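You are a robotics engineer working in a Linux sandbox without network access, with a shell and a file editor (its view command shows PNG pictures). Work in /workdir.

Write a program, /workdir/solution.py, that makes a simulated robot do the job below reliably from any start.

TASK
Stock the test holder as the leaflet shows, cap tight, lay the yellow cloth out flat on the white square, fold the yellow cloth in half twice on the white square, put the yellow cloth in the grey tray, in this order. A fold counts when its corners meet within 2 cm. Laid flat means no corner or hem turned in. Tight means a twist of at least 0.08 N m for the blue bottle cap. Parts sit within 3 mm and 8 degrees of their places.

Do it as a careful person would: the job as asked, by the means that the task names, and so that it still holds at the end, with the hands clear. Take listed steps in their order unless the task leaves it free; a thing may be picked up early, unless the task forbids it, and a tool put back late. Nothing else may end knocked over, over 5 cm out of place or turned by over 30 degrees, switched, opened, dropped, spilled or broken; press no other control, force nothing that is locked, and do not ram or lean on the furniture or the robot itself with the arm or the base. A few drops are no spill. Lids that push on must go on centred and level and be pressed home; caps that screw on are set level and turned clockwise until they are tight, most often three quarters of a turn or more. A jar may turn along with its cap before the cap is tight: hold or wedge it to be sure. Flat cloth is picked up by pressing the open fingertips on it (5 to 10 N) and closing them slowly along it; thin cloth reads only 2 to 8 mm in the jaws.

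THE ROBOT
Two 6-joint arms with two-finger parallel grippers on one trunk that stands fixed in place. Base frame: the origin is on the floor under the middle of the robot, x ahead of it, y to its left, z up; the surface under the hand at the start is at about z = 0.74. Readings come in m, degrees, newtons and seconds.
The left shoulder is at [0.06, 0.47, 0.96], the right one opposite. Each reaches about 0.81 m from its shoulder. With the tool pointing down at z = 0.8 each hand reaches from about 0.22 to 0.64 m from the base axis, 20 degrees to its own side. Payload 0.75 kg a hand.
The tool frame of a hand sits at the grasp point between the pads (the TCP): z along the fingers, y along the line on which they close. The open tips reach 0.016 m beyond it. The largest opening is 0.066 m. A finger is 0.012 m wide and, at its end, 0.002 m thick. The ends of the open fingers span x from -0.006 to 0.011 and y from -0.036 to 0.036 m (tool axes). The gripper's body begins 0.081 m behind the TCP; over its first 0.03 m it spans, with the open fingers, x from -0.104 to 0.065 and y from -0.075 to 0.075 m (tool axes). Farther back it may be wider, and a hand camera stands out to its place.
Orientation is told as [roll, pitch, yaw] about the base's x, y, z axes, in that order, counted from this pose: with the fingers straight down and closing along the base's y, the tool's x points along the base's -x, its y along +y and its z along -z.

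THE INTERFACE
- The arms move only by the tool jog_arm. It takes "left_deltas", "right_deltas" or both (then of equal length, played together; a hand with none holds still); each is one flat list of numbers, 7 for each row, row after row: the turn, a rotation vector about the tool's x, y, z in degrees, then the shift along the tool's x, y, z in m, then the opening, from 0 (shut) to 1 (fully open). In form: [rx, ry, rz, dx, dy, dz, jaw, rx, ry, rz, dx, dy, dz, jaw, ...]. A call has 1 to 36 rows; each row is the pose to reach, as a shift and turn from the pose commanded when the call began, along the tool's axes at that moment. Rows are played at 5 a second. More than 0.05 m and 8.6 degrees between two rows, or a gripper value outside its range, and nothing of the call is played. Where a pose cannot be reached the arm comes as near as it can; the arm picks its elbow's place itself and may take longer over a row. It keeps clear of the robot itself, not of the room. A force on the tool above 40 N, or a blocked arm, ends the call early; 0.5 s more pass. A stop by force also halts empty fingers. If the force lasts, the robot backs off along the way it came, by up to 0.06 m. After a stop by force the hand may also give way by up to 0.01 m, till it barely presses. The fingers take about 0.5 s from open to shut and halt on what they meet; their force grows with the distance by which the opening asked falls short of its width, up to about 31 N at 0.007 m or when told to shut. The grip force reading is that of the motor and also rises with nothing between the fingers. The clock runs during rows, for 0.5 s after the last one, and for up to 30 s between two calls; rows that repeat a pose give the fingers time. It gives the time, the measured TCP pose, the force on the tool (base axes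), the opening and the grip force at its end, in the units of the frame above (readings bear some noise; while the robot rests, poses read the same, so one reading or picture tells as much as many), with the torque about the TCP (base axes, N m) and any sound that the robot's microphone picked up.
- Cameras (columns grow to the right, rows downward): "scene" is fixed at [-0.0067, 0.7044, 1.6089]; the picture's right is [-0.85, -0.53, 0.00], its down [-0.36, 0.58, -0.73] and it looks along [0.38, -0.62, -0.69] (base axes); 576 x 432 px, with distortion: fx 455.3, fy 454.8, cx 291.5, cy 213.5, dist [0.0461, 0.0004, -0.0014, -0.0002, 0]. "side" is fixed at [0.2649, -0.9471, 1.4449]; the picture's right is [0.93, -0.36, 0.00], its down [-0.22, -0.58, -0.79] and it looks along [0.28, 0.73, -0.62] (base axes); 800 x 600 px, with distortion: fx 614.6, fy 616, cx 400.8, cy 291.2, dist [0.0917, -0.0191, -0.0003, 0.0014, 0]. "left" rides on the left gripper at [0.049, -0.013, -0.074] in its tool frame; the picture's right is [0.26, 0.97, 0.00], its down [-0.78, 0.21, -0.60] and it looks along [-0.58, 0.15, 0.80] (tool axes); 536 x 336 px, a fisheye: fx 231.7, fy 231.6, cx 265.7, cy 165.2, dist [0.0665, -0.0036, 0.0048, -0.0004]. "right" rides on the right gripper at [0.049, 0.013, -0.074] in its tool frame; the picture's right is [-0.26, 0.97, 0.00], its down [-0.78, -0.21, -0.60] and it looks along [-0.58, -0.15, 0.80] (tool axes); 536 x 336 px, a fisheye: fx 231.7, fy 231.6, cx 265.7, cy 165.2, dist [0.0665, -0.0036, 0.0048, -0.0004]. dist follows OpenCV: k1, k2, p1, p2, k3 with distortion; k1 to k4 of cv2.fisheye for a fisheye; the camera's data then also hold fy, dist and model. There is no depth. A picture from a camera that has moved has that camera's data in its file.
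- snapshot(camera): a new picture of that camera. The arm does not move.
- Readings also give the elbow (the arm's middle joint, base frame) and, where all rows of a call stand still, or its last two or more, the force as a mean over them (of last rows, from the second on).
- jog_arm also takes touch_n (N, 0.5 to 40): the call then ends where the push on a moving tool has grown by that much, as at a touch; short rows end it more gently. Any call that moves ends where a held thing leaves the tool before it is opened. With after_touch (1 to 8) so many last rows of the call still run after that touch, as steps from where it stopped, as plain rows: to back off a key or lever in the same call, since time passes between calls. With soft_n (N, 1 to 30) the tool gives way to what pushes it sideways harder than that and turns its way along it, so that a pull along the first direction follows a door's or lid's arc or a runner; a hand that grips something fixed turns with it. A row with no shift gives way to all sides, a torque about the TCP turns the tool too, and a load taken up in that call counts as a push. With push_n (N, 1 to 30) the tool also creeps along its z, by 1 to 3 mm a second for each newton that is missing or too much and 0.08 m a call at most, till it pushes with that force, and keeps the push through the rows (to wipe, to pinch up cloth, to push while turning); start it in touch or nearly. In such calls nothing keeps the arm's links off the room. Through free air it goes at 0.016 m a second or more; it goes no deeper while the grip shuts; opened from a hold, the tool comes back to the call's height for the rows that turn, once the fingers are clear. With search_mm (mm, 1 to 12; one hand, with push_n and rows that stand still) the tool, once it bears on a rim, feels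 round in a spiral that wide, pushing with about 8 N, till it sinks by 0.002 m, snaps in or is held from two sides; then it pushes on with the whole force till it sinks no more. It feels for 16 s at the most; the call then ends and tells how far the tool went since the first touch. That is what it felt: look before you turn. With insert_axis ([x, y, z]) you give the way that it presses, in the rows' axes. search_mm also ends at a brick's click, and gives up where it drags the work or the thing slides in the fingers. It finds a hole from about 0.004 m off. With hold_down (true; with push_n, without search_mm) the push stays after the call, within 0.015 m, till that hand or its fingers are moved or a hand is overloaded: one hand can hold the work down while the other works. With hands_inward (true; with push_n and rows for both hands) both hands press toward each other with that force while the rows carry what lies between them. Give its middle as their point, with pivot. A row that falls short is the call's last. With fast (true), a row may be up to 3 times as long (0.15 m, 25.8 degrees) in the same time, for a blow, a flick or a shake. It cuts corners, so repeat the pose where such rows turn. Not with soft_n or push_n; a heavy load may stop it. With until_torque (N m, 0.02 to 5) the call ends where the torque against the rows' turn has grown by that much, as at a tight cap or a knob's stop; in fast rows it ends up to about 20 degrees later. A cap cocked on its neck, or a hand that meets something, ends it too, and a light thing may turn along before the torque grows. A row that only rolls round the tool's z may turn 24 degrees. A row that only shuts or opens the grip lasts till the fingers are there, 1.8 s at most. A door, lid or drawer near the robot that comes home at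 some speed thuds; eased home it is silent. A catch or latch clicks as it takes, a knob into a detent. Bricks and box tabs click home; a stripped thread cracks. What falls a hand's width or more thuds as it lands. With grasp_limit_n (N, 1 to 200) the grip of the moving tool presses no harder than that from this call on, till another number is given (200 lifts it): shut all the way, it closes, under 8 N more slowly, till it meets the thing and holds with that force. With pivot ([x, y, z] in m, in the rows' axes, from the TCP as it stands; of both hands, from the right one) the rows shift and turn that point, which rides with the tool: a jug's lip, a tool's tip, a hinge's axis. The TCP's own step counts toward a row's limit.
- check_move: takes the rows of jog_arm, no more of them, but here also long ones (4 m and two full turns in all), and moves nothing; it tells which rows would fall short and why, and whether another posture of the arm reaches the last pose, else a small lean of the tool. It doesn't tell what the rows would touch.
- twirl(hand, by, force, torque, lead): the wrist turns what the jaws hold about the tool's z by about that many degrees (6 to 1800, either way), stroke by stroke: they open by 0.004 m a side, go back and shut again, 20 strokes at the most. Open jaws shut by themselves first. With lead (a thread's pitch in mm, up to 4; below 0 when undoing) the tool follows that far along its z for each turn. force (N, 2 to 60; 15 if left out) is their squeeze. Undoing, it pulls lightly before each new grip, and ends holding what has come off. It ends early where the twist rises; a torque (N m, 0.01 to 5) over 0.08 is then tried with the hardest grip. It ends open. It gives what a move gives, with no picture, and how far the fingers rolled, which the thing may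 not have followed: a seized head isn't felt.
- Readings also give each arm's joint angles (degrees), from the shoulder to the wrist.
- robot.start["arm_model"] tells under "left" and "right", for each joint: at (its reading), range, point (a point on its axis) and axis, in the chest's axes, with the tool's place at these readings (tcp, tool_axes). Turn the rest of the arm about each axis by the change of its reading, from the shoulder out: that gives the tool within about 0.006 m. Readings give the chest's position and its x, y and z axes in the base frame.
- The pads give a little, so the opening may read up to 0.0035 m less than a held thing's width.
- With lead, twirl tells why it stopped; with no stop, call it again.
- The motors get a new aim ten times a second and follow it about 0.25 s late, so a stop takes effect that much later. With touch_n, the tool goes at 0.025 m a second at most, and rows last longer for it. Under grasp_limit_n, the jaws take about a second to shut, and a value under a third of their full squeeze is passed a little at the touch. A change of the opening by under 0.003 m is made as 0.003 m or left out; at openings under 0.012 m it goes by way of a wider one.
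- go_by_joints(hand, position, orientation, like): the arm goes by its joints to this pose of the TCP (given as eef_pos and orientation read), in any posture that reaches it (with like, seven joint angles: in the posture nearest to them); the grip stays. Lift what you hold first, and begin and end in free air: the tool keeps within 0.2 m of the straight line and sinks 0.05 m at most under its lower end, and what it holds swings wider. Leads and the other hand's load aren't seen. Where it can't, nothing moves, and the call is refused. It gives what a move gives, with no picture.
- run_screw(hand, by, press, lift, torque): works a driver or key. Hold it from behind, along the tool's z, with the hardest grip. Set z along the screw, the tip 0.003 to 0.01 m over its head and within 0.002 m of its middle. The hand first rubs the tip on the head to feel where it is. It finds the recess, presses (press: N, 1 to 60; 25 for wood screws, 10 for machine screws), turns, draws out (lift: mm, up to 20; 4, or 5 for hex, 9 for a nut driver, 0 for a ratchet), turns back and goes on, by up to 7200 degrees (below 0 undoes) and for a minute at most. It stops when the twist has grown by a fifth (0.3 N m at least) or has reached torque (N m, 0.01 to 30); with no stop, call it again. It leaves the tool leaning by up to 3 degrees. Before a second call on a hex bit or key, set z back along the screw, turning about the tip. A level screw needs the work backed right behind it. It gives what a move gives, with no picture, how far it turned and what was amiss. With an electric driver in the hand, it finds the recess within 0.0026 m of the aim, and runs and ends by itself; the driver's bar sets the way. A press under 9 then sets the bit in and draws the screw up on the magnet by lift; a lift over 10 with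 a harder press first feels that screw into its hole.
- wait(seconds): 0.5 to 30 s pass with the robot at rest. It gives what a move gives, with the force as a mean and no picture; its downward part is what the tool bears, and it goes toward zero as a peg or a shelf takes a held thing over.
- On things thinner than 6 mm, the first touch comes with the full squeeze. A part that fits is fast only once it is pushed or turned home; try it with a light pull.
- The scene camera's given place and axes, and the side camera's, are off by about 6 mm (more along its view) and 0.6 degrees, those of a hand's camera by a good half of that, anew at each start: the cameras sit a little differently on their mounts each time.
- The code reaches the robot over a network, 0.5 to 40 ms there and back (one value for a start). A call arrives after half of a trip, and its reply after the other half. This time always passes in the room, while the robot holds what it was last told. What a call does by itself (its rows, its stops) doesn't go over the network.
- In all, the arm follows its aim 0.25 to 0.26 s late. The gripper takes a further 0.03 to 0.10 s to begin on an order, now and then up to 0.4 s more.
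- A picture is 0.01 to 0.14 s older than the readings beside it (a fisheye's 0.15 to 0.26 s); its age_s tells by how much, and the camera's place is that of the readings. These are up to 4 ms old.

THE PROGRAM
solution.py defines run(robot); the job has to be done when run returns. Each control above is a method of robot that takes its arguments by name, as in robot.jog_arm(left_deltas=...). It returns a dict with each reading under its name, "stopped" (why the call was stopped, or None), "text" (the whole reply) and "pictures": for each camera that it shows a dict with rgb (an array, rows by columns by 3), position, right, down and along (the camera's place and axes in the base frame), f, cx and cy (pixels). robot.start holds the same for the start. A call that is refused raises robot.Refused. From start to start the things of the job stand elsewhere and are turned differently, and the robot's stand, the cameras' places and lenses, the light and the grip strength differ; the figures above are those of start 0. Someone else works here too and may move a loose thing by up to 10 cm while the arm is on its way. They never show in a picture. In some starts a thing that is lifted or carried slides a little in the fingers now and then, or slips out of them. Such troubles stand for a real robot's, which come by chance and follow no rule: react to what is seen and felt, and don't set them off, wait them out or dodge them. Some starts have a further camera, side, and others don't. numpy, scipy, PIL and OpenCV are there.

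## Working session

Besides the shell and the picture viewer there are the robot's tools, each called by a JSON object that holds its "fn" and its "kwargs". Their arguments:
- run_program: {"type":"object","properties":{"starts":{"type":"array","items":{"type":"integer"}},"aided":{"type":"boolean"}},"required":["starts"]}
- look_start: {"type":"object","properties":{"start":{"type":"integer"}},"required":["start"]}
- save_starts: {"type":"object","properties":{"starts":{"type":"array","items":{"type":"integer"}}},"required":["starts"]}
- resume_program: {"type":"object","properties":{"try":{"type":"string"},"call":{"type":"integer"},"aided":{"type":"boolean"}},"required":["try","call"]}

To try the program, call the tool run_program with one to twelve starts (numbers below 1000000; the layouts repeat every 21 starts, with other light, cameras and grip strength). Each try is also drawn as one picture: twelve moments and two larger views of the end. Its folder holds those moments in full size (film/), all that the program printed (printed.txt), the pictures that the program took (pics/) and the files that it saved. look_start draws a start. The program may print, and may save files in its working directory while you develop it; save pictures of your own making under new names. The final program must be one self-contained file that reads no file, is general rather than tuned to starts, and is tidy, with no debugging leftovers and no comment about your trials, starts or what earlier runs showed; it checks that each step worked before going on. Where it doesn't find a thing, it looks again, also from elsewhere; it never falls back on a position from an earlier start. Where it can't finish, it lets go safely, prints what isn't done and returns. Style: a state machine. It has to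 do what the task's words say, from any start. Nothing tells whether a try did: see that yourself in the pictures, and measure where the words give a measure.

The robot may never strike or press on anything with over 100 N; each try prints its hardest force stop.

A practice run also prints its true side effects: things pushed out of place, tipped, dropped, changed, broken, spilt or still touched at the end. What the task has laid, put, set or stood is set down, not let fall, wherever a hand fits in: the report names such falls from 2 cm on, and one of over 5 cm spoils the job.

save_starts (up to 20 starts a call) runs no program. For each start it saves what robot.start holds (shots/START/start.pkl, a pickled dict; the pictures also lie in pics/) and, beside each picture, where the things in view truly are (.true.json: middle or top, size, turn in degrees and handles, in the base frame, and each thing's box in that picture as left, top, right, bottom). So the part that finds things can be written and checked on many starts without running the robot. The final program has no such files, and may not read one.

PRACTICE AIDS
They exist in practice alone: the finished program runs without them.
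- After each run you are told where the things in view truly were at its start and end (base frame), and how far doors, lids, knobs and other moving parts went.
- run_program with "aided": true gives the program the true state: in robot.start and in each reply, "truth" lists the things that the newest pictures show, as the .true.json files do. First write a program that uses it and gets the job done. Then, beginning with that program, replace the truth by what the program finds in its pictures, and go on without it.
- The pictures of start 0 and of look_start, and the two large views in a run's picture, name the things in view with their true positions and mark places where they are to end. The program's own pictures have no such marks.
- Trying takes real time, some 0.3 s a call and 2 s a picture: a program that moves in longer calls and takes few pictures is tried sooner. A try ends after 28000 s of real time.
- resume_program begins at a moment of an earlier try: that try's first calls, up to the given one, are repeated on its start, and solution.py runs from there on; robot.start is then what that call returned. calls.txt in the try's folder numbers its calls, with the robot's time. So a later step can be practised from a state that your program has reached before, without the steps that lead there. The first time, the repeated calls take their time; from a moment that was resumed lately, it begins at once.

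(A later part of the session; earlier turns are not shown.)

View /workdir/view/b.png

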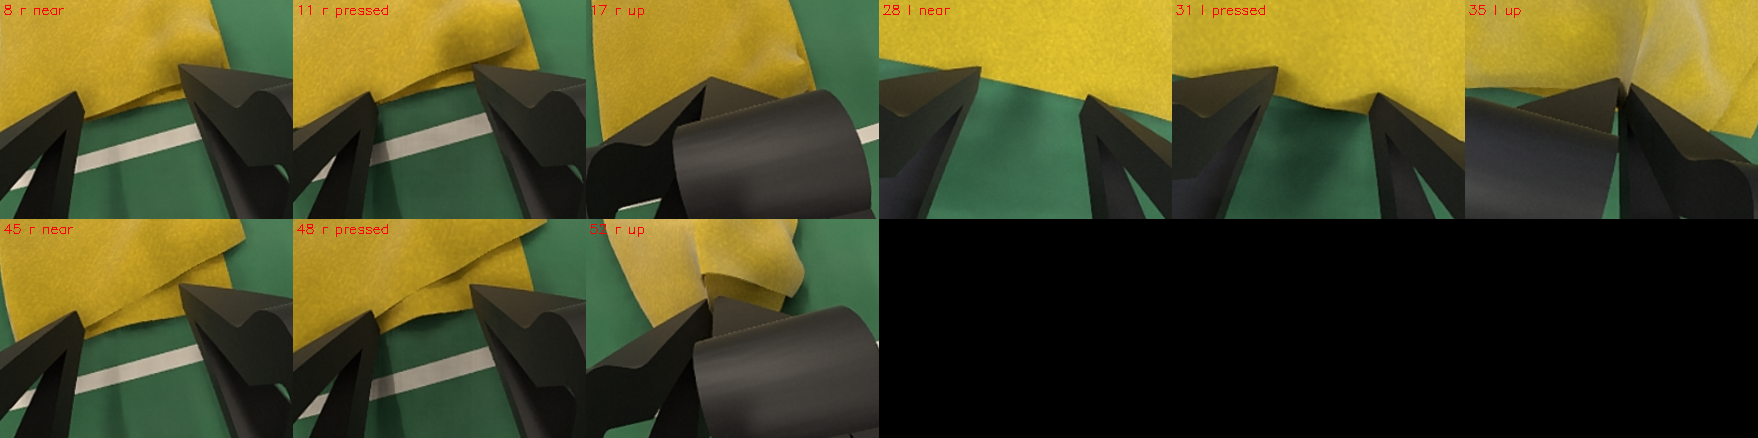

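```bash
cd /workdir && wc -l src/*.py && cat src/i_cloth.py | head -520
```

```text
   175 src/a_geometry.py
   302 src/b_arm.py
   237 src/c_views.py
   206 src/d_shapes.py
   317 src/e_scene.py
   243 src/f_room.py
   182 src/g_parts.py
   229 src/h_stock.py
   829 src/i_cloth.py
   243 src/j_job.py
  2963 total


# ---------------------------------------------------------------- seeing the cloth

CLOTH_GRID = Grid([0.18, -0.72], [0.76, 0.54], 0.002)
CLOTH_SIDE = 0.25


def flat(heading):
    return toward(heading)[:2]


class Tip:
    """A pointed place of the cloth's outline, and how much it differs from a corner that lies flat."""

    def __init__(self, point, inward, oddness):
        self.point, self.inward, self.oddness = point, inward, oddness


class Outline:
    """The cloth as seen from above."""

    def __init__(self, views, z):
        grid = CLOTH_GRID
        yellow, seen = np.ones(grid.shape, np.float32), np.zeros(grid.shape, bool)
        for view in views:
            sees, rgb = grid.look(view, z)
            yellow[sees] = np.minimum(yellow[sees], likeness("cloth", rgb))
            seen |= sees
        patches, count = ndimage.label(ndimage.binary_opening((yellow > 0.5) & seen, np.ones((3, 3))))
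        sizes = np.bincount(patches.ravel())[1:]
        if not count or sizes.max() * grid.cell ** 2 < 0.003:
            raise Moved("the cloth is not to be seen")
        self.mask = ndimage.binary_fill_holes(ndimage.binary_closing(patches == 1 + sizes.argmax(), iterations=2))
        self.whole = seen[ndimage.binary_dilation(self.mask, iterations=2)].mean() > 0.998
        self.measure()

    def measure(self):
        grid = CLOTH_GRID
        self.share, self.centre = self.mask.sum() * (grid.cell / CLOTH_SIDE) ** 2, grid.xy[self.mask].mean(0)
        self.inside = (ndimage.distance_transform_edt(self.mask) - ndimage.distance_transform_edt(~self.mask)) * grid.cell
        border = max(cv2.findContours(self.mask.astype(np.uint8), cv2.RETR_EXTERNAL, cv2.CHAIN_APPROX_NONE)[0], key=len)
        self.border = border[:, 0] * grid.cell + grid.low
        self.box = cv2.boxPoints(cv2.minAreaRect(self.border.astype(np.float32))).astype(float)
        self.sides = norm(self.box[1:3] - self.box[:2]) + grid.cell
        self.gaps = norm(self.box[:, None] - self.border).min(1)
        self.tips = self.find_tips()

    def depth_at(self, X):
        return CLOTH_GRID.read(self.inside + 1, X) - 1

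    def reach(self, point, heading):
        """How far the cloth goes on from a point."""
        steps = np.arange(0.0, 0.4, 0.001)
        return steps[np.argmax(self.depth_at(point + steps[:, None] * flat(heading)) < 0)]

    def axis_near(self, heading):
        """The heading along a side of the cloth that comes nearest to a given one."""
        return heading + wrap(4 * (heading_of(self.box[1] - self.box[0]) - heading)) / 4

    def widths(self, heading):
        """The cloth's length along a heading, near its one side, in the middle and near its other side."""
        spots = [self.centre + flat(heading + side) * max(self.reach(self.centre, heading + side) - 0.025, 0) * abs(side) / 90
                 for side in (90, 0, -90)]
        return np.array([self.reach(spot, heading) + self.reach(spot, heading + 180) for spot in spots])

    def corner(self, heading):
        return self.border[np.argmax(self.border @ flat(heading))]

    def lies_flat(self, lenient):
        """Whether four whole hems show, skewed or not. If lenient, the very tip of a corner may stand up."""
        corners = np.array([self.corner(self.axis_near(0) + turn) for turn in (45, 135, 225, 315)])
        hems, depths = norm(corners - np.roll(corners, 1, 0)), self.depth_at(np.linspace(corners, np.roll(corners, 1, 0), 30)[2:-2])
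        shortest, bulge = (0.2325, 0.017) if lenient else (0.239, 0.0125)
        return self.share > 1.0 and hems.min() > shortest and -0.015 < depths.min() and depths.max() < bulge

    def folds(self, lenient):
        """How many times the cloth is neatly folded in half: 0 if it lies flat, None if it is in disorder."""
        widths = np.array([self.widths(self.axis_near(0) + turn) for turn in (0, 90)])
        halved = widths.mean(1) < 0.75 * CLOTH_SIDE
        if not halved.any():
            return 0 if self.lies_flat(lenient) else None
        least, most = np.where(halved, 0.113, 0.238), np.where(halved, 0.141 if halved.all() else 0.137, 0.27)
        return int(halved.sum()) if np.all((least < widths.min(1)) & (widths.max(1) < most)) and self.gaps.max() < 0.017 else None

    def midway(self, point, heading):
        """The middle of the cloth on a line through a point."""
        return point + flat(heading) * (self.reach(point, heading) - self.reach(point, heading + 180)) / 2

    def find_tips(self):
        lengths = np.r_[0, np.cumsum(norm(np.diff(self.border, axis=0)))]
        border = np.stack([np.interp(np.arange(0, lengths[-1], 0.002), lengths, column) for column in self.border.T], 1)
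        smooth, angles = ndimage.gaussian_filter1d(border, 1.0, axis=0, mode="wrap"), []
        for reach in (26, 13):
            back, ahead = (unit(np.roll(smooth, k, 0) - smooth) for k in (reach, -reach))
            inward = unit(back + ahead)
            angles.append(np.where(self.depth_at(smooth + 0.008 * inward) > 0.002,
                                   np.degrees(np.arccos(np.clip(np.sum(back * ahead, 1), -1, 1))), 180))
        sharpest = (angles[1] == ndimage.minimum_filter1d(angles[1], 25, mode="wrap")) & (angles[1] < 150)
        return [Tip(border[k], inward[k], (abs(angles[0][k] - 93) + abs(angles[1][k] - 96)) / 40) for k in np.flatnonzero(sharpest)]

    def spot_near(self, point, closing, opening):
        """The place nearest to a point where both fingertips, closing along a heading, come down on cloth."""
        spots = CLOTH_GRID.xy[self.mask]
        spots = spots[norm(spots - point) < 0.08]
        half = flat(closing) * opening / 2
        good = np.minimum(self.depth_at(spots + half), self.depth_at(spots - half)) > 0.009
        return spots[good][np.argmin(norm(spots[good] - point))] if good.any() else None

    def hems(self, tried):
        """Pairs of tips that may be the ends of one hem, with a cost for each, the likeliest first.
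        Tips at the places that have been tried count as less likely."""
        pairs = []
        for first, second in itertools.combinations(self.tips, 2):
            span = second.point - first.point
            across = (self.border - first.point) @ unit([-span[1], span[0]])
            beyond = min(across.max(), -across.min())
            length = (norm(span) - CLOTH_SIDE) / (0.02 if norm(span) > CLOTH_SIDE else 0.1 - 0.08 * self.share)
            again = sum(norm(tip.point - xy) < 0.06 for tip in (first, second) for xy in tried) * (0.3 + 0.9 * ramp(self.share, 0.9, 0.7))
            if norm(span) > 0.12:
                pairs.append((min(first.oddness, 2) + min(second.oddness, 2) + abs(length) + beyond / 0.02 + again, first, second))
        return sorted(pairs, key=lambda pair: pair[0])


class Overlap:
    """Where the once folded cloth lay when it was folded again, which tells how far its upper half misses the lower."""

    BACK, ROUNDING = 0.04, 0.005

    def __init__(self, before):
        self.along = along = before.axis_near(-90)
        middle = before.midway(before.centre, along + 90)
        self.length = before.reach(middle, along) + before.reach(middle, along + 180)
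        self.end = middle + flat(along) * before.reach(middle, along)
        self.point = self.end - flat(along) * self.BACK + flat(along + 90) * 0.03
        self.edges = self.reaches(before)
        self.edges[2] = self.length / 2 - self.ROUNDING - self.edges[0]

    def reaches(self, outline):
        return np.array([outline.reach(self.point, self.along + turn) for turn in (0, 90, 180, 270)])

    def miss(self, after):
        """A half that lies too far shows beyond the old edge; one that lies short leaves the fold half as far behind."""
        ahead, left, back, right = self.reaches(after) - self.edges
        note("edges", np.array([ahead, left, back, right]) * 1e3)
        return flat(self.along) * (ahead if ahead > 0.004 else min(-2 * back, 0.0)) + flat(self.along + 90) * (max(left, 0) - max(right, 0))


# ---------------------------------------------------------------- handling the cloth

class Pinch:
    """Where a hand takes the cloth; its fingers close across the heading. `inward` leads to more of the cloth."""

    def __init__(self, hands, arm, spot, heading, inward):
        self.arm, self.spot, self.heading, self.inward = arm, spot, heading, at_height(unit(inward), 0.0)
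        self.cost, self.pose = hands.pose(arm, hands.point(spot), heading, level=True)
        if self.pose and hands.place.clearance([self.pose], hands.OPENING, cloth=False)[0] < 0.004:
            self.cost, self.pose = np.inf, None


class Straddle:
    """One fingertip presses on a spot of the folded cloth, while the other, lower by a drop, moves toward it or away."""

    MOST_TILT = 14.0

    def __init__(self, hands, arm, spot, inward, side, drop, span):
        self.hands, self.arm, self.spot, self.inward, self.drop, self.span = hands, arm, spot, toward(inward), drop, span
        self.heading, self.sense, self.middle = inward + side, -np.sign(side), hands.point(spot, abs(drop) / 2)
        self.cost, self.shut = hands.pose(arm, self.middle, self.heading, True, self.tilt_at(0.0))
        self.pose = self.shut and self.pose_at(span)
        if self.pose and (arm.joints_for(*self.pose, margin=1.0) is None
                          or hands.place.clearance([self.pose], span, cloth=False)[0] < 0.004):
            self.cost, self.pose = np.inf, None

    def tilt_at(self, opening):
        return self.sense * np.clip(np.degrees(np.arctan2(self.drop, opening + 0.002)), -self.MOST_TILT, self.MOST_TILT)

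    def pose_at(self, opening):
        (p, R), T = self.shut, rotation(toward(self.heading) * np.radians(self.tilt_at(opening) - self.tilt_at(0.0)))
        return self.middle + T @ (p - self.middle) - self.inward * opening / 2, T @ R

    def push_at(self, opening, force):
        return self.arm.command_to_push(self.arm.joints_for(*self.pose_at(opening), margin=-9.0), force)

    def scrape_to(self, goal, force):
        """Open or shut the fingers slowly, pushing with a force."""
        arm = self.arm
        while True:
            openings = np.r_[np.linspace(arm.opening, goal, 2 + int(abs(goal - arm.opening) / 0.004))[1:], goal]
            if play({arm: [self.push_at(opening, force) for opening in openings]}, goal):
                return
            arm.check_stop()
            arm.jaw = arm.opening / arm.MAX_OPENING


class EdgePinch(Straddle):
    """Takes all layers at an edge: the outer fingertip scrapes over the bench and pushes them up into a ridge."""

    OUTSIDE, INSIDE, PUSH, DRAG = 0.005, 0.04, 6.5, 2.5

    def __init__(self, hands, arm, edge, inward, side, drop):
        super().__init__(hands, arm, edge + flat(inward) * self.INSIDE, inward, side, drop, self.OUTSIDE + self.INSIDE)

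    def take(self):
        hands, arm = self.hands, self.arm
        hands.hover({arm: self.pose}, self.span)
        hands.shift({arm: self.pose}, UP * 0.004, step=0.015)
        play({arm: [self.push_at(self.span, -UP * self.PUSH)]})
        self.scrape_to(0.0, self.inward * self.DRAG - UP * self.PUSH)
        arm.grip(0.0, rows=2)
        note("shut", (hands.tip(arm) - at_height(self.spot, hands.place.bench)) * 1e3, arm.opening, arm.squeeze)


class Stroke(Straddle):
    """Smooths a pinched edge out: one fingertip holds the layers down, and the other brushes over them to the edge."""

    START, RISE, PUSH = 0.004, 0.007, 4.0

    @classmethod
    def plan(cls, hands, edge, heading):
        strokes = [cls(hands, arm, edge - flat(heading + change) * Arm.MAX_OPENING, heading + change + 180, side, -cls.RISE, Arm.MAX_OPENING)
                   for change in (0, 10, -10, 20, -20) for arm in hands.place.arms for side in (90, -90)]
        for stroke in strokes:
            stroke.cost += angle_between(stroke.inward, -toward(heading)) / 10 + 2 * norm(stroke.arm.pose[0] - stroke.middle)
        return Course.best((stroke for stroke in strokes if stroke.pose and stroke.arm.path_through(stroke.way_in(), start=stroke.pose)),
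                           "smooth the cloth", 20)

    def way_in(self):
        p, R = self.pose_at(self.START)
        return [(p + self.inward * back + UP * height, R) for back, height in ((0.03, 0.06), (0.03, 0.018), (0.0, 0.011), (0.0, 0.0))]

    def run(self):
        hands, arm, way = self.hands, self.arm, self.way_in()
        hands.place.park(hands.place.other(arm))
        hands.approach({arm: way[0]}, self.START)
        hands.lead({arm: way[1:]}, step=0.012)
        play({arm: [self.push_at(self.START, -UP * self.PUSH)]})
        note("pressed", (hands.tip(arm) - hands.point(self.spot)) * 1e3)
        self.scrape_to(self.span, -UP * self.PUSH)
        note("stroked", (hands.tip(arm) - hands.point(self.spot) + self.inward * self.span / 2) * 1e3)
        hands.shift({arm: self.pose}, UP * 0.055 + self.inward * 0.01, step=0.02)


class Hands:
    """Handles cloth, with one hand or with both side by side."""

    OPENING, PUSH, THINNEST, SINGLE = 0.046, 4.0, 0.001, 0.0027
    TIP, TIP_WIDTH = np.array([0.004, 0.0, 0.016]), 0.0085

    def __init__(self, place):
        self.place = place

    def point(self, xy, height=0.0):
        return at_height(xy, self.place.bench + height)

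    def pose(self, arm, tip, heading, level, tilt=0.0):
        """The cost and the pose that bring the fingertips to a point, closing across a heading. If `level`, the
        line between them is tilted about that heading by no more than the given angle."""
        best, way = (np.inf, None), heading if level else arm.heading_to(tip)
        steepest = 55 + 29 * ramp(tip[2] - self.place.bench, 0.03, 0.12)
        for lean in np.arange(steepest, -40 if level else 0, -2):
            R = tool_axes(way, lean, heading - way)
            if R[2, 0] > np.sin(np.radians(steepest - 14)) and steepest < 70:
                continue
            R = rotation(toward(heading) * np.radians(tilt)) @ R
            p = tip - R @ self.TIP + UP * (abs(R[2, 0]) * self.TIP_WIDTH / 2 + self.floor(arm))
            q = arm.joints_for(p, R)
            cost = np.inf if q is None else arm.strain(q) + (lean / 45) ** 2 + 0.2 - 0.9 * R[:, 2] @ toward(arm.heading_to(tip))
            if cost < best[0]:
                best = cost, (p, R)
        return best

    @staticmethod
    def floor(arm):
        """How much higher than reckoned a hand meets the bench, going by its last pinches of a single layer."""
        return np.median(arm.touches[-3:]) if arm.touches else 0.0

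    def tip(self, arm):
        p, R = arm.pose
        return p + R @ self.TIP

    def pinches(self, arm, outline, point, heading):
        """The ways to pinch the cloth near a point, the best first; it is best with the given heading."""
        ways = []
        for change in (0, 22, -22, 45, -45, 68, -68, 90):
            spot = outline.spot_near(point, heading + change + 90, self.OPENING)
            for flip in (0, 180) if spot is not None else ():
                ways.append(Pinch(self, arm, spot, heading + change + flip, spot - point))
                ways[-1].cost += abs(change) / 25 + (norm(spot - point) - self.OPENING / 2 - 0.01) / 0.02
        return sorted((pinch for pinch in ways if pinch.pose), key=lambda pinch: pinch.cost)

    def approach(self, poses, opening):
        """Take each hand to a pose, whichever has to go first."""
        for attempt in range(4):
            try:
                for arm in list(poses)[::(-1) ** attempt]:
                    self.place.travel(arm, poses[arm], opening=opening)
                return
            except Blocked:
                if attempt == 3:
                    raise
                if attempt > 0:
                    self.place.park_both()

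    def hover(self, poses, opening):
        """Take the hands over their poses; a hand that has none keeps away."""
        if len(poses) == 1:
            self.place.park(self.place.other(*poses))
        self.approach({arm: (p + UP * 0.06, R) for arm, (p, R) in poses.items()}, opening)

    def lead(self, ways, **options):
        """Lead the hands through their poses, and on to the last even if the cloth slips."""
        while not move(ways, **options):
            for arm in ways:
                arm.check_stop()
            arm, way = next(iter(ways.items()))
            nearest = int(np.argmin([norm(p - arm.pose[0]) for p, _ in way]))
            note("lead stopped", arm.stopped, [(a.opening, a.squeeze) for a in ways])
            ways = {arm: way[nearest:] for arm, way in ways.items()}

    def shift(self, poses, vector, **options):
        self.lead({arm: [(p + vector, R)] for arm, (p, R) in poses.items()}, **options)

    def nip(self, poses, opening):
        """Press the open fingertips on the cloth, close them slowly along it and lift them a little."""
        self.shift(poses, UP * 0.003, step=0.015)
        pushes = {arm: [arm.command_to_push(arm.joints_for(*pose, margin=-9.0), -UP * self.PUSH)] for arm, pose in poses.items()}
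        play(pushes)
        while not play({arm: push * (1 + int(max(arm.opening for arm in poses) / 0.004)) for arm, push in pushes.items()}, 0.0):
            for arm in poses:
                arm.check_stop()
                arm.jaw = arm.opening / arm.MAX_OPENING
        heights = {arm: self.tip(arm)[2] - abs(R[2, 0]) * self.TIP_WIDTH / 2 - self.place.bench for arm, (_, R) in poses.items()}
        self.shift(poses, UP * 0.012, step=0.006, rest=2)
        for arm, height in heights.items():
            if arm.opening < self.SINGLE:
                arm.touches.append(np.clip(height - 0.002, -0.012, 0.004))
        note("took", opening, [(arm.hand[0], arm.opening) for arm in poses])

    def take(self, pinches, retry):
        """Pinch the cloth up with each hand; one that comes up empty may try again with a wider span."""
        poses = {pinch.arm: pinch.pose for pinch in pinches}
        self.hover(poses, self.OPENING)
        self.nip(poses, self.OPENING)
        for pinch in pinches if retry else ():
            arm, (p, R) = pinch.arm, pinch.pose
            if arm.opening < self.THINNEST and arm.joints_for(p + pinch.inward * 0.01, R) is not None:
                arm.move([(p + UP * 0.03, R)])
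                arm.grip(self.OPENING + 0.012)
                self.nip({arm: (p + pinch.inward * 0.01, R)}, self.OPENING + 0.012)
        if min(arm.opening for arm in poses) < self.THINNEST:
            self.open_out(poses)
            raise Moved("the fingers did not get hold of the cloth")

    def open_out(self, poses, ends=None):
        """Open the fingertips lightly pressed down, which flattens what they pinched; they may glide on meanwhile."""
        def at(share, *heights):
            return {arm: [(p + UP * height, R) for height in heights for p, R in [between(pose, (ends or poses)[arm], share)]]
                    for arm, pose in poses.items()}

        self.lead(at(0.0, -0.006), step=0.005)
        self.lead(at(0.15, -0.006), step=0.012, opening=0.014)
        self.lead(at(0.55, -0.006), step=0.006, rest=0 if ends else 4, opening=self.OPENING + 0.003)
        if ends:
            self.lead(at(1.0, -0.006), step=0.008)
        self.lead(at(0.9, 0.015, 0.06), step=0.02)

    def stretch(self):
        """Draw the hands apart until the cloth between them is taut. Gives their distance."""
        left, right = arms = self.place.arms
        poses, span = [arm.pose for arm in arms], self.tip(left) - self.tip(right)
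        for more in np.arange(0.016, 0.33 - norm(span), 0.016):
            self.lead({arm: [(p + unit(span) * more * share, R)] for arm, (p, R), share in zip(arms, poses, (0.5, -0.5))})
            short = norm(span) + more - norm(self.tip(left) - self.tip(right))
            if short > 0.011 or min(left.opening, right.opening) < self.THINNEST:
                break
        note("stretch", round(norm(span), 3), round(norm(self.tip(left) - self.tip(right)), 3), left.opening, right.opening)
        return norm(self.tip(left) - self.tip(right))

    def look(self, centre, z=0.003):
        """The cloth's outline, seen from both sides if it can be."""
        place, views, stands = self.place, [], {}
        for arm in place.arms:
            side = np.sign(arm.chain.shoulder[1])
            way = np.array([centre[0] - 0.08, centre[1] + 0.19 * side, 0.0]) - at_height(arm.chain.shoulder, 0.0)
            if norm(way) < 0.66:
                stands[arm] = at_height(arm.chain.shoulder + unit(way) * np.clip(norm(way), 0.28, 0.52), place.bench + 0.28)
            else:
                place.park(arm)
        for lean in (8, 32):
            self.approach({arm: (p, tool_axes(heading_of(centre - p[:2]) - 12 * np.sign(arm.chain.shoulder[1]), lean))
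                           for arm, p in stands.items()}, Arm.MAX_OPENING)
            views += [place.look(arm) for arm in stands]
        note(views=views)
        return Outline(views, place.bench + z)

    def find(self, spots, z):
        """The cloth's whole outline, looked for at one place after another."""
        for spot in spots:
            with contextlib.suppress(Moved):
                outline = self.look(spot, z)
                return outline if outline.whole else self.look(outline.centre, z)
        raise Moved("the cloth is not to be seen")


class Course:
    """A way to take the cloth with one hand or two, carry it, and lay it down so that it trails behind them.

    A station is the point between the hands, its height, the share of the turn that they have made, and maybe a tilt.
    """

    def __init__(self, hands, pinches, turn):
        self.hands, self.pinches, self.turn = hands, pinches, turn
        self.here = np.mean([pinch.spot for pinch in pinches], 0)
        self.width = 2 * norm(pinches[0].spot - self.here)
        self.cost = sum(pinch.cost for pinch in pinches) + abs(turn) / 100

    def ways(self, stations, width):
        """Each hand's poses at some stations, and the cost of the worst of them."""
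        hands, ways, worst = self.hands, {pinch.arm: [] for pinch in self.pinches}, 0.0
        for (xy, height, share, *tilt), pinch in itertools.product(stations, self.pinches):
            aside = about("z", self.turn * share) @ at_height(unit(pinch.spot - self.here), 0.0) * width / 2
            cost, pose = hands.pose(pinch.arm, hands.point(xy, height) + aside, pinch.heading + self.turn * share,
                                    height < 0.035 or bool(tilt), *tilt)
            if pose is None:
                return None, np.inf
            ways[pinch.arm].append(pose)
            worst = max(worst, cost)
        return ways, worst

    def works(self, ways, starts):
        """Whether the hands can go through their poses, clear of things and of each other."""
        if not ways or min(self.hands.place.clearance(way, self.hands.OPENING, cloth=False).min() for way in ways.values()) < 0.002:
            return False
        counts = np.max([arm.rows_needed(way, 0.05, starts[arm]) for arm, way in ways.items()], axis=0)
        paths = [arm.path_through(way, counts, starts[arm]) for arm, way in ways.items()]
        if any(path is None for path in paths):
            return False
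        return len(ways) == 1 or min(Arm.gap_to(*ways, *pair) for pair in zip(*paths)) > 0.015

    def rate(self, stations, width=None):
        """Add the cost of going through some stations; it is endless where that cannot be done."""
        ways, cost = self.ways([(self.here, 0.001, 0.0)] + stations, width or self.width) if self.cost < np.inf else (None, 0)
        self.cost += cost if self.works(ways, {pinch.arm: pinch.pose for pinch in self.pinches}) else np.inf

    def follow(self, stations, width, step):
        self.hands.lead(self.ways(stations, width)[0], step=step)
        note(*["slipped"] * int(min(pinch.arm.opening for pinch in self.pinches) < self.hands.THINNEST))

    def poses_at(self, station, width):
        return {arm: way[0] for arm, way in self.ways([station], width)[0].items()}

    @staticmethod
    def best(courses, what, most=4):
        """The cheapest of the first few courses that can be run."""
        usable = list(itertools.islice((course for course in courses if course.cost < np.inf), most))
        if not usable:
            raise NoWay(f"the hands find no way to {what}")
        return min(usable, key=lambda course: course.cost)


class Draw(Course):
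    """Draws the cloth by its edge along a heading to a point. The strip beyond the fingers hangs down, so they
    stay above it, land with a step back, and open as they glide on: then it is not turned under."""

    GLIDE, BACK_STEP = 0.065, 0.012

    def landing(self, edge, heading):
        self.way = flat(heading)
        self.end = edge - self.way * (self.hands.OPENING / 2 - 0.003)
        self.touch = self.end - self.way * self.GLIDE
        return [(self.touch + self.way * self.BACK_STEP, 0.032, 1.0), (self.touch, 0.003, 1.0)]

    def glide_end(self):
        return [(self.end, 0.0, 1.0)]

    def let_go(self, width):
        self.hands.open_out(self.poses_at((self.touch, 0.0, 1.0), width), self.poses_at(*self.glide_end(), width))


class Tow(Draw):
    """Draws the cloth over the bench by one tip, which also pulls it out to its length."""

    def __init__(self, hands, pinch, end):
        heading = heading_of(end - pinch.spot)
        super().__init__(hands, [pinch], np.clip(wrap(heading + 180 - heading_of(pinch.inward)), -45, 45))
        self.middle = end - flat(heading) * 0.14
        landing = self.landing(end, heading)
        run = self.touch - self.here
        self.stations = [(self.here, 0.04, 0.0), (self.here + 0.45 * run, np.clip(norm(run) / 2, 0.04, 0.1), 0.5)] + landing
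        self.rate(self.stations + self.glide_end())

    @classmethod
    def plan(cls, hands, outline, goal, tried):
        way, options = unit(goal - outline.centre), []
        for arm, tip in itertools.product(hands.place.arms, outline.tips):
            end = goal + way * 0.15
            end = end - flat(arm.heading_to(end)) * max(arm.distance_to(end) - 0.66, 0)
            gain = min((tip.point - outline.centre) @ way, 0.1) + 0.5 * (end - goal) @ way
            cost = 0.3 * tip.oddness - gain / 0.02 + 2 * sum(norm(tip.point - xy) < 0.04 for xy in tried)
            if arm.distance_to(tip.point) < 0.74 and (end - tip.point) @ way > 0.06:
                options += [(cost + pinch.cost, pinch, end) for pinch in hands.pinches(arm, outline, tip.point, heading_of(tip.inward) + 90)[:4]]
        return cls.best((cls(hands, pinch, end) for _, pinch, end in sorted(options, key=lambda option: option[0])), "get at the cloth", 1)

    def run(self):
        self.hands.take(self.pinches, retry=True)
        self.follow(self.stations, 0.0, 0.03)
        self.let_go(0.0)


class Lay(Draw):
    """Lifts the cloth by two tips, stretches it between the hands, and lays it down toward the robot or away from it."""

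    HEIGHT = 0.27

    def __init__(self, hands, outline, pinches, home):
        span = pinches[0].spot - pinches[1].spot
        super().__init__(hands, pinches, wrap(90 - heading_of(span)))
        self.away = (outline.centre - self.here) @ flat(-self.turn) < 0
        heading, self.middle = (0, home) if self.away else (180, np.array([hands.place.square.origin[0] - 0.055, home[1]]))
```

```bash
cd /workdir && sed -n 520,829p src/i_cloth.py
```

```text
        heading, self.middle = (0, home) if self.away else (180, np.array([hands.place.square.origin[0] - 0.055, home[1]]))
        aloft = home - [0.02, 0.0]
        self.rise = [(self.here, 0.05, 0.0), (0.7 * self.here + 0.3 * aloft, 0.16, 0.3), (aloft, self.HEIGHT - 0.02, 1.0)]
        landing = self.landing(self.middle + flat(heading) * CLOTH_SIDE / 2, heading)
        for run in (0.26, 0.24, 0.23, 0.22, 0.21):
            start = self.touch - self.way * run
            start[0] = np.clip(start[0], 0.26, 0.61)
            self.fall = [(start, self.HEIGHT, 1.0), (start + self.way * 0.015, 0.205, 1.0)] + landing
            if self.ways(self.fall, max(self.width, 0.2))[0]:
                break
        self.rate(self.rise + self.fall + self.glide_end(), max(self.width, 0.2))

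    @classmethod
    def plan(cls, hands, outline, tips, home):
        options = []
        for ends in (tips, tips[::-1]):
            along = heading_of(ends[0].point - ends[1].point)
            if abs(wrap(90 - along)) < 125:
                options += itertools.product(*(hands.pinches(arm, outline, tip.point, along)[:5] for arm, tip in zip(hands.place.arms, ends)))
        options = [pair for pair in sorted(options, key=lambda pair: pair[0].cost + pair[1].cost)
                   if Arm.gap_to(*hands.place.arms, *(pinch.arm.joints_for(*pinch.pose) for pinch in pair)) > 0.028]
        return cls.best((cls(hands, outline, pair, home) for pair in options[:10]), "lay the cloth down", 1)

    def run(self):
        hands = self.hands
        hands.take(self.pinches, retry=True)
        self.follow(self.rise, self.width, 0.035)
        width = hands.stretch() + 0.002
        if not self.works(self.ways(self.fall + self.glide_end(), width)[0], {arm: arm.pose for arm in hands.place.arms}):
            width = max(self.width, 0.2)
        self.follow(self.fall[:-1], width, 0.028)
        self.follow(self.fall[-1:], width, 0.01)
        self.let_go(width)


class Lift(Course):
    """Lifts the heaped cloth clear of everything and sets it down elsewhere."""

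    def __init__(self, hands, pinch, middle):
        super().__init__(hands, [pinch], 0.0)
        self.middle, arm = middle, pinch.arm
        over = [xy - flat(arm.heading_to(xy)) * max(arm.distance_to(xy) - 0.6, 0) for xy in (self.here, middle)]
        self.stations = [(self.here, 0.1, 0.0), (over[0], 0.3, 0.0), (over[1], 0.3, 0.0), (middle, 0.04, 0.0)]
        self.rate(self.stations)

    @classmethod
    def plan(cls, hands, outline, middle):
        pinches = [pinch for arm in hands.place.arms for pinch in hands.pinches(arm, outline, outline.centre, arm.heading_to(outline.centre))]
        return cls.best((cls(hands, pinch, middle) for pinch in sorted(pinches, key=lambda pinch: pinch.cost)), "lift the cloth", 1)

    def run(self):
        self.hands.take(self.pinches, retry=False)
        self.follow(self.stations, 0.0, 0.03)
        self.hands.lead(self.ways([(self.middle, 0.1, 0.0)], 0.0)[0], step=0.012, opening=Arm.MAX_OPENING)


class Slide(Course):
    """Presses the shut fingertips on the cloth and draws it along, or only its upper half if it is folded."""

    INSIDE, PUSH, DRAG, TRAIL = 0.02, 3.5, 3.0, 0.22
    HALF_DIAGONAL = CLOTH_SIDE / np.sqrt(2)

    def __init__(self, hands, pinches, end, turn=0.0, middle=None):
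        super().__init__(hands, pinches, turn)
        self.end, self.middle = end, middle
        self.rate([(end, 0.0, 1.0), (end, 0.06, 1.0)])

    @classmethod
    def between(cls, hands, spot, end, *outcome):
        arm = min(hands.place.arms, key=lambda arm: max(arm.distance_to(spot), arm.distance_to(end)))
        for heading in arm.heading_to((spot + end) / 2) + np.array([0, 30, -30]):
            yield cls(hands, [Pinch(hands, arm, spot, heading, spot - end)], end, *outcome)

    @classmethod
    def by_far_hem(cls, hands, outline, aim):
        """Both hands draw the cloth away from the robot, which unrolls a near hem that is turned under."""
        ahead = outline.axis_near(0)
        corners = [outline.corner(ahead + side) for side in (45, -45)]
        spots = [corner - flat(ahead + side) * cls.INSIDE for corner, side in zip(corners, (45, -45))]
        here, turn = np.mean(spots, 0), wrap(90 - heading_of(corners[0] - corners[1]))
        behind = np.array([cls.HALF_DIAGONAL - cls.INSIDE, 0.0]) / np.sqrt(2)

        def courses():
            for run, share in itertools.product((0.075, 0.06, 0.045), (1.0, 0.5, 0.0)):
                end = np.array([here[0] + run, here[1] + np.clip(aim[1] - here[1], -0.4 * run, 0.4 * run) * share])
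                pinches = [Pinch(hands, arm, spot, arm.heading_to(spot + (end - here) / 2), here - end) for arm, spot in zip(hands.place.arms, spots)]
                yield cls(hands, pinches, end, turn, end - behind)

        return cls.best(courses(), "draw the cloth out", 1)

    @classmethod
    def options(cls, tip, outward, aim, least):
        """The slides by a corner, each with a cost for what it leaves to be done. The cloth swings in as a trailer does."""
        spot = tip.point - flat(outward) * cls.INSIDE
        for swerve, run in itertools.product(np.arange(-24, 25, 4), np.arange(least, 0.2, 0.005)):
            turn = swerve - 2 * np.degrees(np.arctan(np.tan(np.radians(swerve / 2)) * np.exp(-run / cls.TRAIL)))
            end, diagonals = spot + run * flat(outward + swerve), np.array([flat(outward + turn + side) for side in (0, 90)])
            middle = end - diagonals[0] * (cls.HALF_DIAGONAL - cls.INSIDE)
            short, long = np.sort(np.abs(diagonals @ (aim - middle)))
            cost = short / 0.01 + 3 * ramp(long, 0.003, 0.025) + (long + run) / 0.1 + abs(wrap(4 * (outward + turn - 45))) / 12
            yield cost + abs(swerve) / 20, spot, end, turn, middle, middle + cls.HALF_DIAGONAL * np.vstack([diagonals, -diagonals])

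    @classmethod
    def by_corner(cls, hands, outline, aim, lies_flat):
        """Bring the open cloth toward an aim; if it is not flat yet, far enough to pull its hems out."""
        place, options = hands.place, []
        for tip in (tip for tip in outline.tips if tip.oddness < 0.8):
            outward = outline.axis_near(heading_of(-tip.inward) - 45) + 45
            options += [(cost + 2 * tip.oddness * (not lies_flat), *rest) for cost, *rest in cls.options(tip, outward, aim, 0.015 if lies_flat else 0.07)]

        def courses():
            for _, spot, end, turn, middle, corners in sorted(options, key=lambda option: option[0]):
                hems = hands.point(np.linspace(corners, np.roll(corners, 1, 0), 8), 0.008)
                if (any(max(arm.distance_to(spot), arm.distance_to(end)) < 0.72 for arm in place.arms)
                        and place.room_at(hems, cloth=False).min() > 0 and place.square.own(hems)[..., 0].min() > -Square.HALF - 0.04):
                    yield from cls.between(hands, spot, end, turn, middle)

        return cls.best(itertools.islice(courses(), 90), "slide the cloth", 1)

    def run(self):
        hands, inward = self.hands, self.pinches[0].inward
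        poses, goals = {pinch.arm: pinch.pose for pinch in self.pinches}, self.poses_at((self.end, 0.0, 1.0), self.width)
        hands.hover(poses, 0.004)
        hands.shift(poses, UP * 0.003, step=0.015)
        play({arm: [arm.command_to_push(arm.joints_for(*pose, margin=-9.0), -UP * self.PUSH)] for arm, pose in poses.items()})
        note("pressed", *[(hands.tip(pinch.arm) - hands.point(pinch.spot)) * 1e3 for pinch in self.pinches])
        aims = dict(goals)
        for _ in range(4):
            hands.shift(aims, 0.0, step=0.01, force=-UP * self.PUSH - inward * self.DRAG)
            shorts = {arm: at_height((p - arm.pose[0])[:2], 0.0) for arm, (p, _) in goals.items()}
            note("short", *[short * 1e3 for short in shorts.values()])
            if max(-short @ inward for short in shorts.values()) < 0.003 * len(poses):
                break
            aims = {arm: (p + shorts[arm], R) for arm, (p, R) in aims.items()}
        hands.lead(self.ways([(self.end, 0.02, 1.0), (self.end, 0.06, 1.0)], self.width)[0], step=0.025)


class Spreading:
    """Chooses the steps that lead to a flat cloth on the square. It is opened up at a home where both hands reach
    it well, and slid from there to its aim."""

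    def __init__(self, hands):
        self.hands, self.tried = hands, []
        self.steps = self.slides = 0
        self.was_flat = False
        square = hands.place.square.origin[:2]
        for share in np.linspace(0, 1, 5):
            self.aim = square - [0.02 * share, 0.006 + 0.016 * share]
            if hands.pose(hands.place.arms[1], hands.point(self.aim - [0.0, 0.1]), 90, True)[1]:
                break
        self.home = np.array([min(square[0] + 0.015, 0.45), min(self.aim[1] - 0.06, 0.04)])

    @property
    def lenient(self):
        """A corner's tip that keeps standing up after many steps, or that a slide has raised, is let be."""
        return self.steps > 6 or self.was_flat

    def slide(self, outline, lies_flat):
        if outline.share > 0.8 and abs(outline.axis_near(0)) < 25 and self.slides < (6 if lies_flat else 1):
            with contextlib.suppress(NoWay):
                return Slide.by_corner(self.hands, outline, self.aim, lies_flat)

    def lay(self, outline):
        """The likeliest way to lay the cloth out by one of its hems; toward the robot is better than away from it."""
        best = np.inf, None
        for cost, *tips in outline.hems(self.tried)[:5] if norm(outline.centre - self.home) < 0.13 or outline.share > 0.6 else ():
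            if cost > min(best[0] - 1, 7):
                break
            with contextlib.suppress(Failed):
                lay = Lay.plan(self.hands, outline, tips, self.home)
                best = min(best, (cost + 0.4 * lay.cost + 1.8 * lay.away * ramp(outline.share, 0.4, 0.7), lay), key=lambda option: option[0])
        return best[1]

    def fetch(self, outline):
        """A way to bring the cloth home: it is lifted off the tray, or drawn over the bench."""
        middle = self.home if norm(outline.centre - self.home) > 0.05 else self.home + [0.0, 0.08]
        if np.abs(self.hands.place.tray.own(self.hands.point(outline.centre))[:2]).max() < Tray.HALF + 0.03:
            return Lift.plan(self.hands, outline, middle)
        return Tow.plan(self.hands, outline, middle, self.tried)

    def step(self, outline):
        """Do the next step. Gives where the cloth should then be."""
        lies_flat = outline.lies_flat(self.lenient)
        course = lies_flat and self.slide(outline, True) or self.lay(outline)
        if not course or isinstance(course, Lay) and course.away:
            course = self.slide(outline, lies_flat) or course or self.fetch(outline)
        note(course=course)
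        self.slides = self.slides + 1 if isinstance(course, Slide) else 0
        self.steps, self.was_flat = self.steps + 1, lies_flat and self.slides > 0
        self.tried += [pinch.spot for pinch in course.pinches]
        course.run()
        self.tried = [self.hands.tip(pinch.arm)[:2] for pinch in course.pinches]
        return course.middle


class Fold(Course):
    """Lifts the cloth along its middle, so that its halves hang together, and lays them down along a heading."""

    def __init__(self, hands, pinches, turn, heading, edge):
        super().__init__(hands, pinches, turn)
        self.way, hang = flat(heading), CLOTH_SIDE / 2 - hands.OPENING / 2
        self.end = edge - self.way * hands.OPENING / 2
        start = self.end - self.way * (hang + 0.06)
        self.rise = [(self.here, 0.03, 0.0), (self.here, hang + 0.02, 0.0), (start, hang + 0.03, 1.0)]
        self.fall = [(self.end - self.way * 0.02, 0.024, 1.0), (self.end, 0.01, 1.0)]
        self.leave = [(self.end + self.way * ahead, height, 1.0) for ahead, height in ((0.01, 0.01), (0.028, 0.01), (0.028, 0.06))]
        self.rate(self.rise + self.fall + self.leave)

    @classmethod
    def first(cls, hands, outline, middle):
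        """Both hands take the ends of the fold line; the fold comes to lie toward the robot."""
        along, choices = outline.axis_near(0), []
        for arm, side in zip(hands.place.arms, (along + 90, along - 90)):
            spot = outline.midway(outline.centre + flat(side) * (outline.reach(outline.centre, side) - 0.025), along)
            spot = spot + flat(side) * (min(outline.reach(spot + flat(along) * hands.OPENING * half, side) for half in (0.5, -0.5)) - 0.012)
            choices.append([Pinch(hands, arm, spot, side + change + flip, -flat(side)) for change in (0, 8, -8, 16, -16) for flip in (0, 180)])
            for pinch in choices[-1]:
                pinch.cost += abs(wrap(2 * (pinch.heading - side))) / 24
        pairs = sorted(itertools.product(*choices), key=lambda pair: pair[0].cost + pair[1].cost)
        edge = middle - [CLOTH_SIDE / 2 - 0.005, 0.0]
        return cls.best((cls(hands, pair, -along, 180, edge) for pair in pairs[:12]), "fold the cloth", 2)

    def run(self):
        hands = self.hands
        hands.take(self.pinches, retry=False)
        self.follow(self.rise, self.width + 0.004, 0.02)
        self.follow(self.fall, self.width + 0.004, 0.018)
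        hands.lead(self.ways(self.leave[:1], self.width + 0.004)[0], opening=0.02)
        hands.lead(self.ways(self.leave[1:], self.width + 0.004)[0], step=0.012)


class Flip(Course):
    """Takes one end of the once folded cloth and lays it over on the other."""

    DROP, OFF_MIDDLE, SHORT = 0.0014, 0.012, 0.0

    def __init__(self, hands, pinch, edge, length):
        super().__init__(hands, [pinch], 0.0)
        end = length - pinch.INSIDE - self.SHORT

        def stations(*rows):
            return [(edge + pinch.inward[:2] * run, height, 0.0, tilt * pinch.sense) for run, height, tilt in rows]

        self.over = stations((pinch.INSIDE, 0.012, 12), (pinch.INSIDE + 0.03, 0.05, 12), (length / 2, 0.068, 10))
        self.down = stations((end - 0.035, 0.048, 4), (end - 0.008, 0.022, 4), (end, 0.014, 4))
        self.leave = stations((end - 0.015, 0.02, 4), (end - 0.005, 0.07, 4))
        self.rate(self.over + self.down + self.leave)

    @classmethod
    def plan(cls, hands, outline):
        along = outline.axis_near(-90)
        middle = outline.midway(outline.centre, along + 90) + flat(along + 90) * cls.OFF_MIDDLE
        back, ahead = outline.reach(middle, along + 180), outline.reach(middle, along)
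        edge = middle - flat(along) * back
        pinches = [EdgePinch(hands, arm, edge, along, side, cls.DROP) for arm in hands.place.arms for side in (90, -90)]
        return cls.best((cls(hands, pinch, edge, back + ahead) for pinch in pinches), "fold the cloth again", 2)

    def run(self):
        hands, pinch = self.hands, self.pinches[0]
        pinch.take()
        self.follow(self.over, 0.0, 0.015)
        self.follow(self.down, 0.0, 0.012)
        hands.lead(self.ways(self.leave[:1], 0.0)[0], step=0.006, opening=0.06)
        hands.lead(self.ways(self.leave[1:], 0.0)[0], step=0.02)


class Stow(Course):
    """Takes the folded cloth by an edge, and lays it into the tray along a heading, the same side up."""

    DROP, ALL_LAYERS = 0.0016, 0.0045

    def __init__(self, hands, pinch, length, heading):
        super().__init__(hands, [pinch], wrap(heading + 180 - heading_of(pinch.inward)))
        inward, way, hang, tilt = pinch.inward[:2], flat(heading), length - pinch.INSIDE, pinch.tilt_at(0.0)
        tray = hands.place.tray.origin[:2]
        rim, end = tray - way * Tray.HALF, tray + way * (length / 2 - pinch.INSIDE + 0.003)
        self.rise = [(self.here, 0.012, 0.0, tilt), (self.here + inward * 0.012, 0.05, 0.0, tilt / 2)]
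        self.carry = [(self.here + inward * 0.01 - [0.0, 0.07], 0.05, 0.3), (rim - way * 0.18, 0.05, 1.0)]
        self.fall = [(rim - way * 0.05, 0.055, 1.0), (rim + way * 0.02, 0.055, 1.0), (end - way * 0.02, 0.03, 1.0), (end, 0.014, 1.0)]
        self.leave = [(end + way * 0.012, 0.009, 1.0), (end + way * 0.012, 0.07, 1.0)]
        self.rate(self.rise + self.carry + self.fall + self.leave)

    @classmethod
    def plan(cls, hands, outline):
        arm = min(hands.place.arms, key=lambda arm: arm.distance_to(hands.place.tray.origin))
        inward, heading = outline.axis_near(0), wrap(4 * heading_of(hands.place.tray.axes[:, 0])) / 4 - 90
        options = []
        for aside in (0.0, 0.008, 0.016, 0.024):
            middle = outline.midway(outline.centre, inward + 90) - flat(inward + 90) * aside
            back, ahead = outline.reach(middle, inward + 180), outline.reach(middle, inward)
            for side in (90, -90):
                pinch = EdgePinch(hands, arm, middle - flat(inward) * back, inward, side, cls.DROP)
                pinch.cost += aside / 0.01
                options += [(pinch, back + ahead, heading)] * bool(pinch.pose)
        options.sort(key=lambda option: option[0].cost)
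        return cls.best((cls(hands, *option) for option in options), "reach the tray")

    def run(self):
        hands, pinch = self.hands, self.pinches[0]
        pinch.take()
        self.follow(self.rise[:1], 0.0, 0.012)
        if pinch.arm.opening < self.ALL_LAYERS:
            hands.lead({pinch.arm: [(pinch.pose[0] + UP * 0.008, pinch.pose[1])]}, step=0.005, opening=pinch.span)
            hands.shift({pinch.arm: pinch.pose}, UP * 0.06)
            raise Moved("the fingers did not get all the layers")
        self.follow(self.rise[1:], 0.0, 0.012)
        self.follow(self.carry, 0.0, 0.025)
        self.follow(self.fall, 0.0, 0.012)
        hands.lead(self.ways(self.leave[:1], 0.0)[0], opening=0.04, rest=3)
        hands.lead(self.ways(self.leave[1:], 0.0)[0], step=0.015)
```

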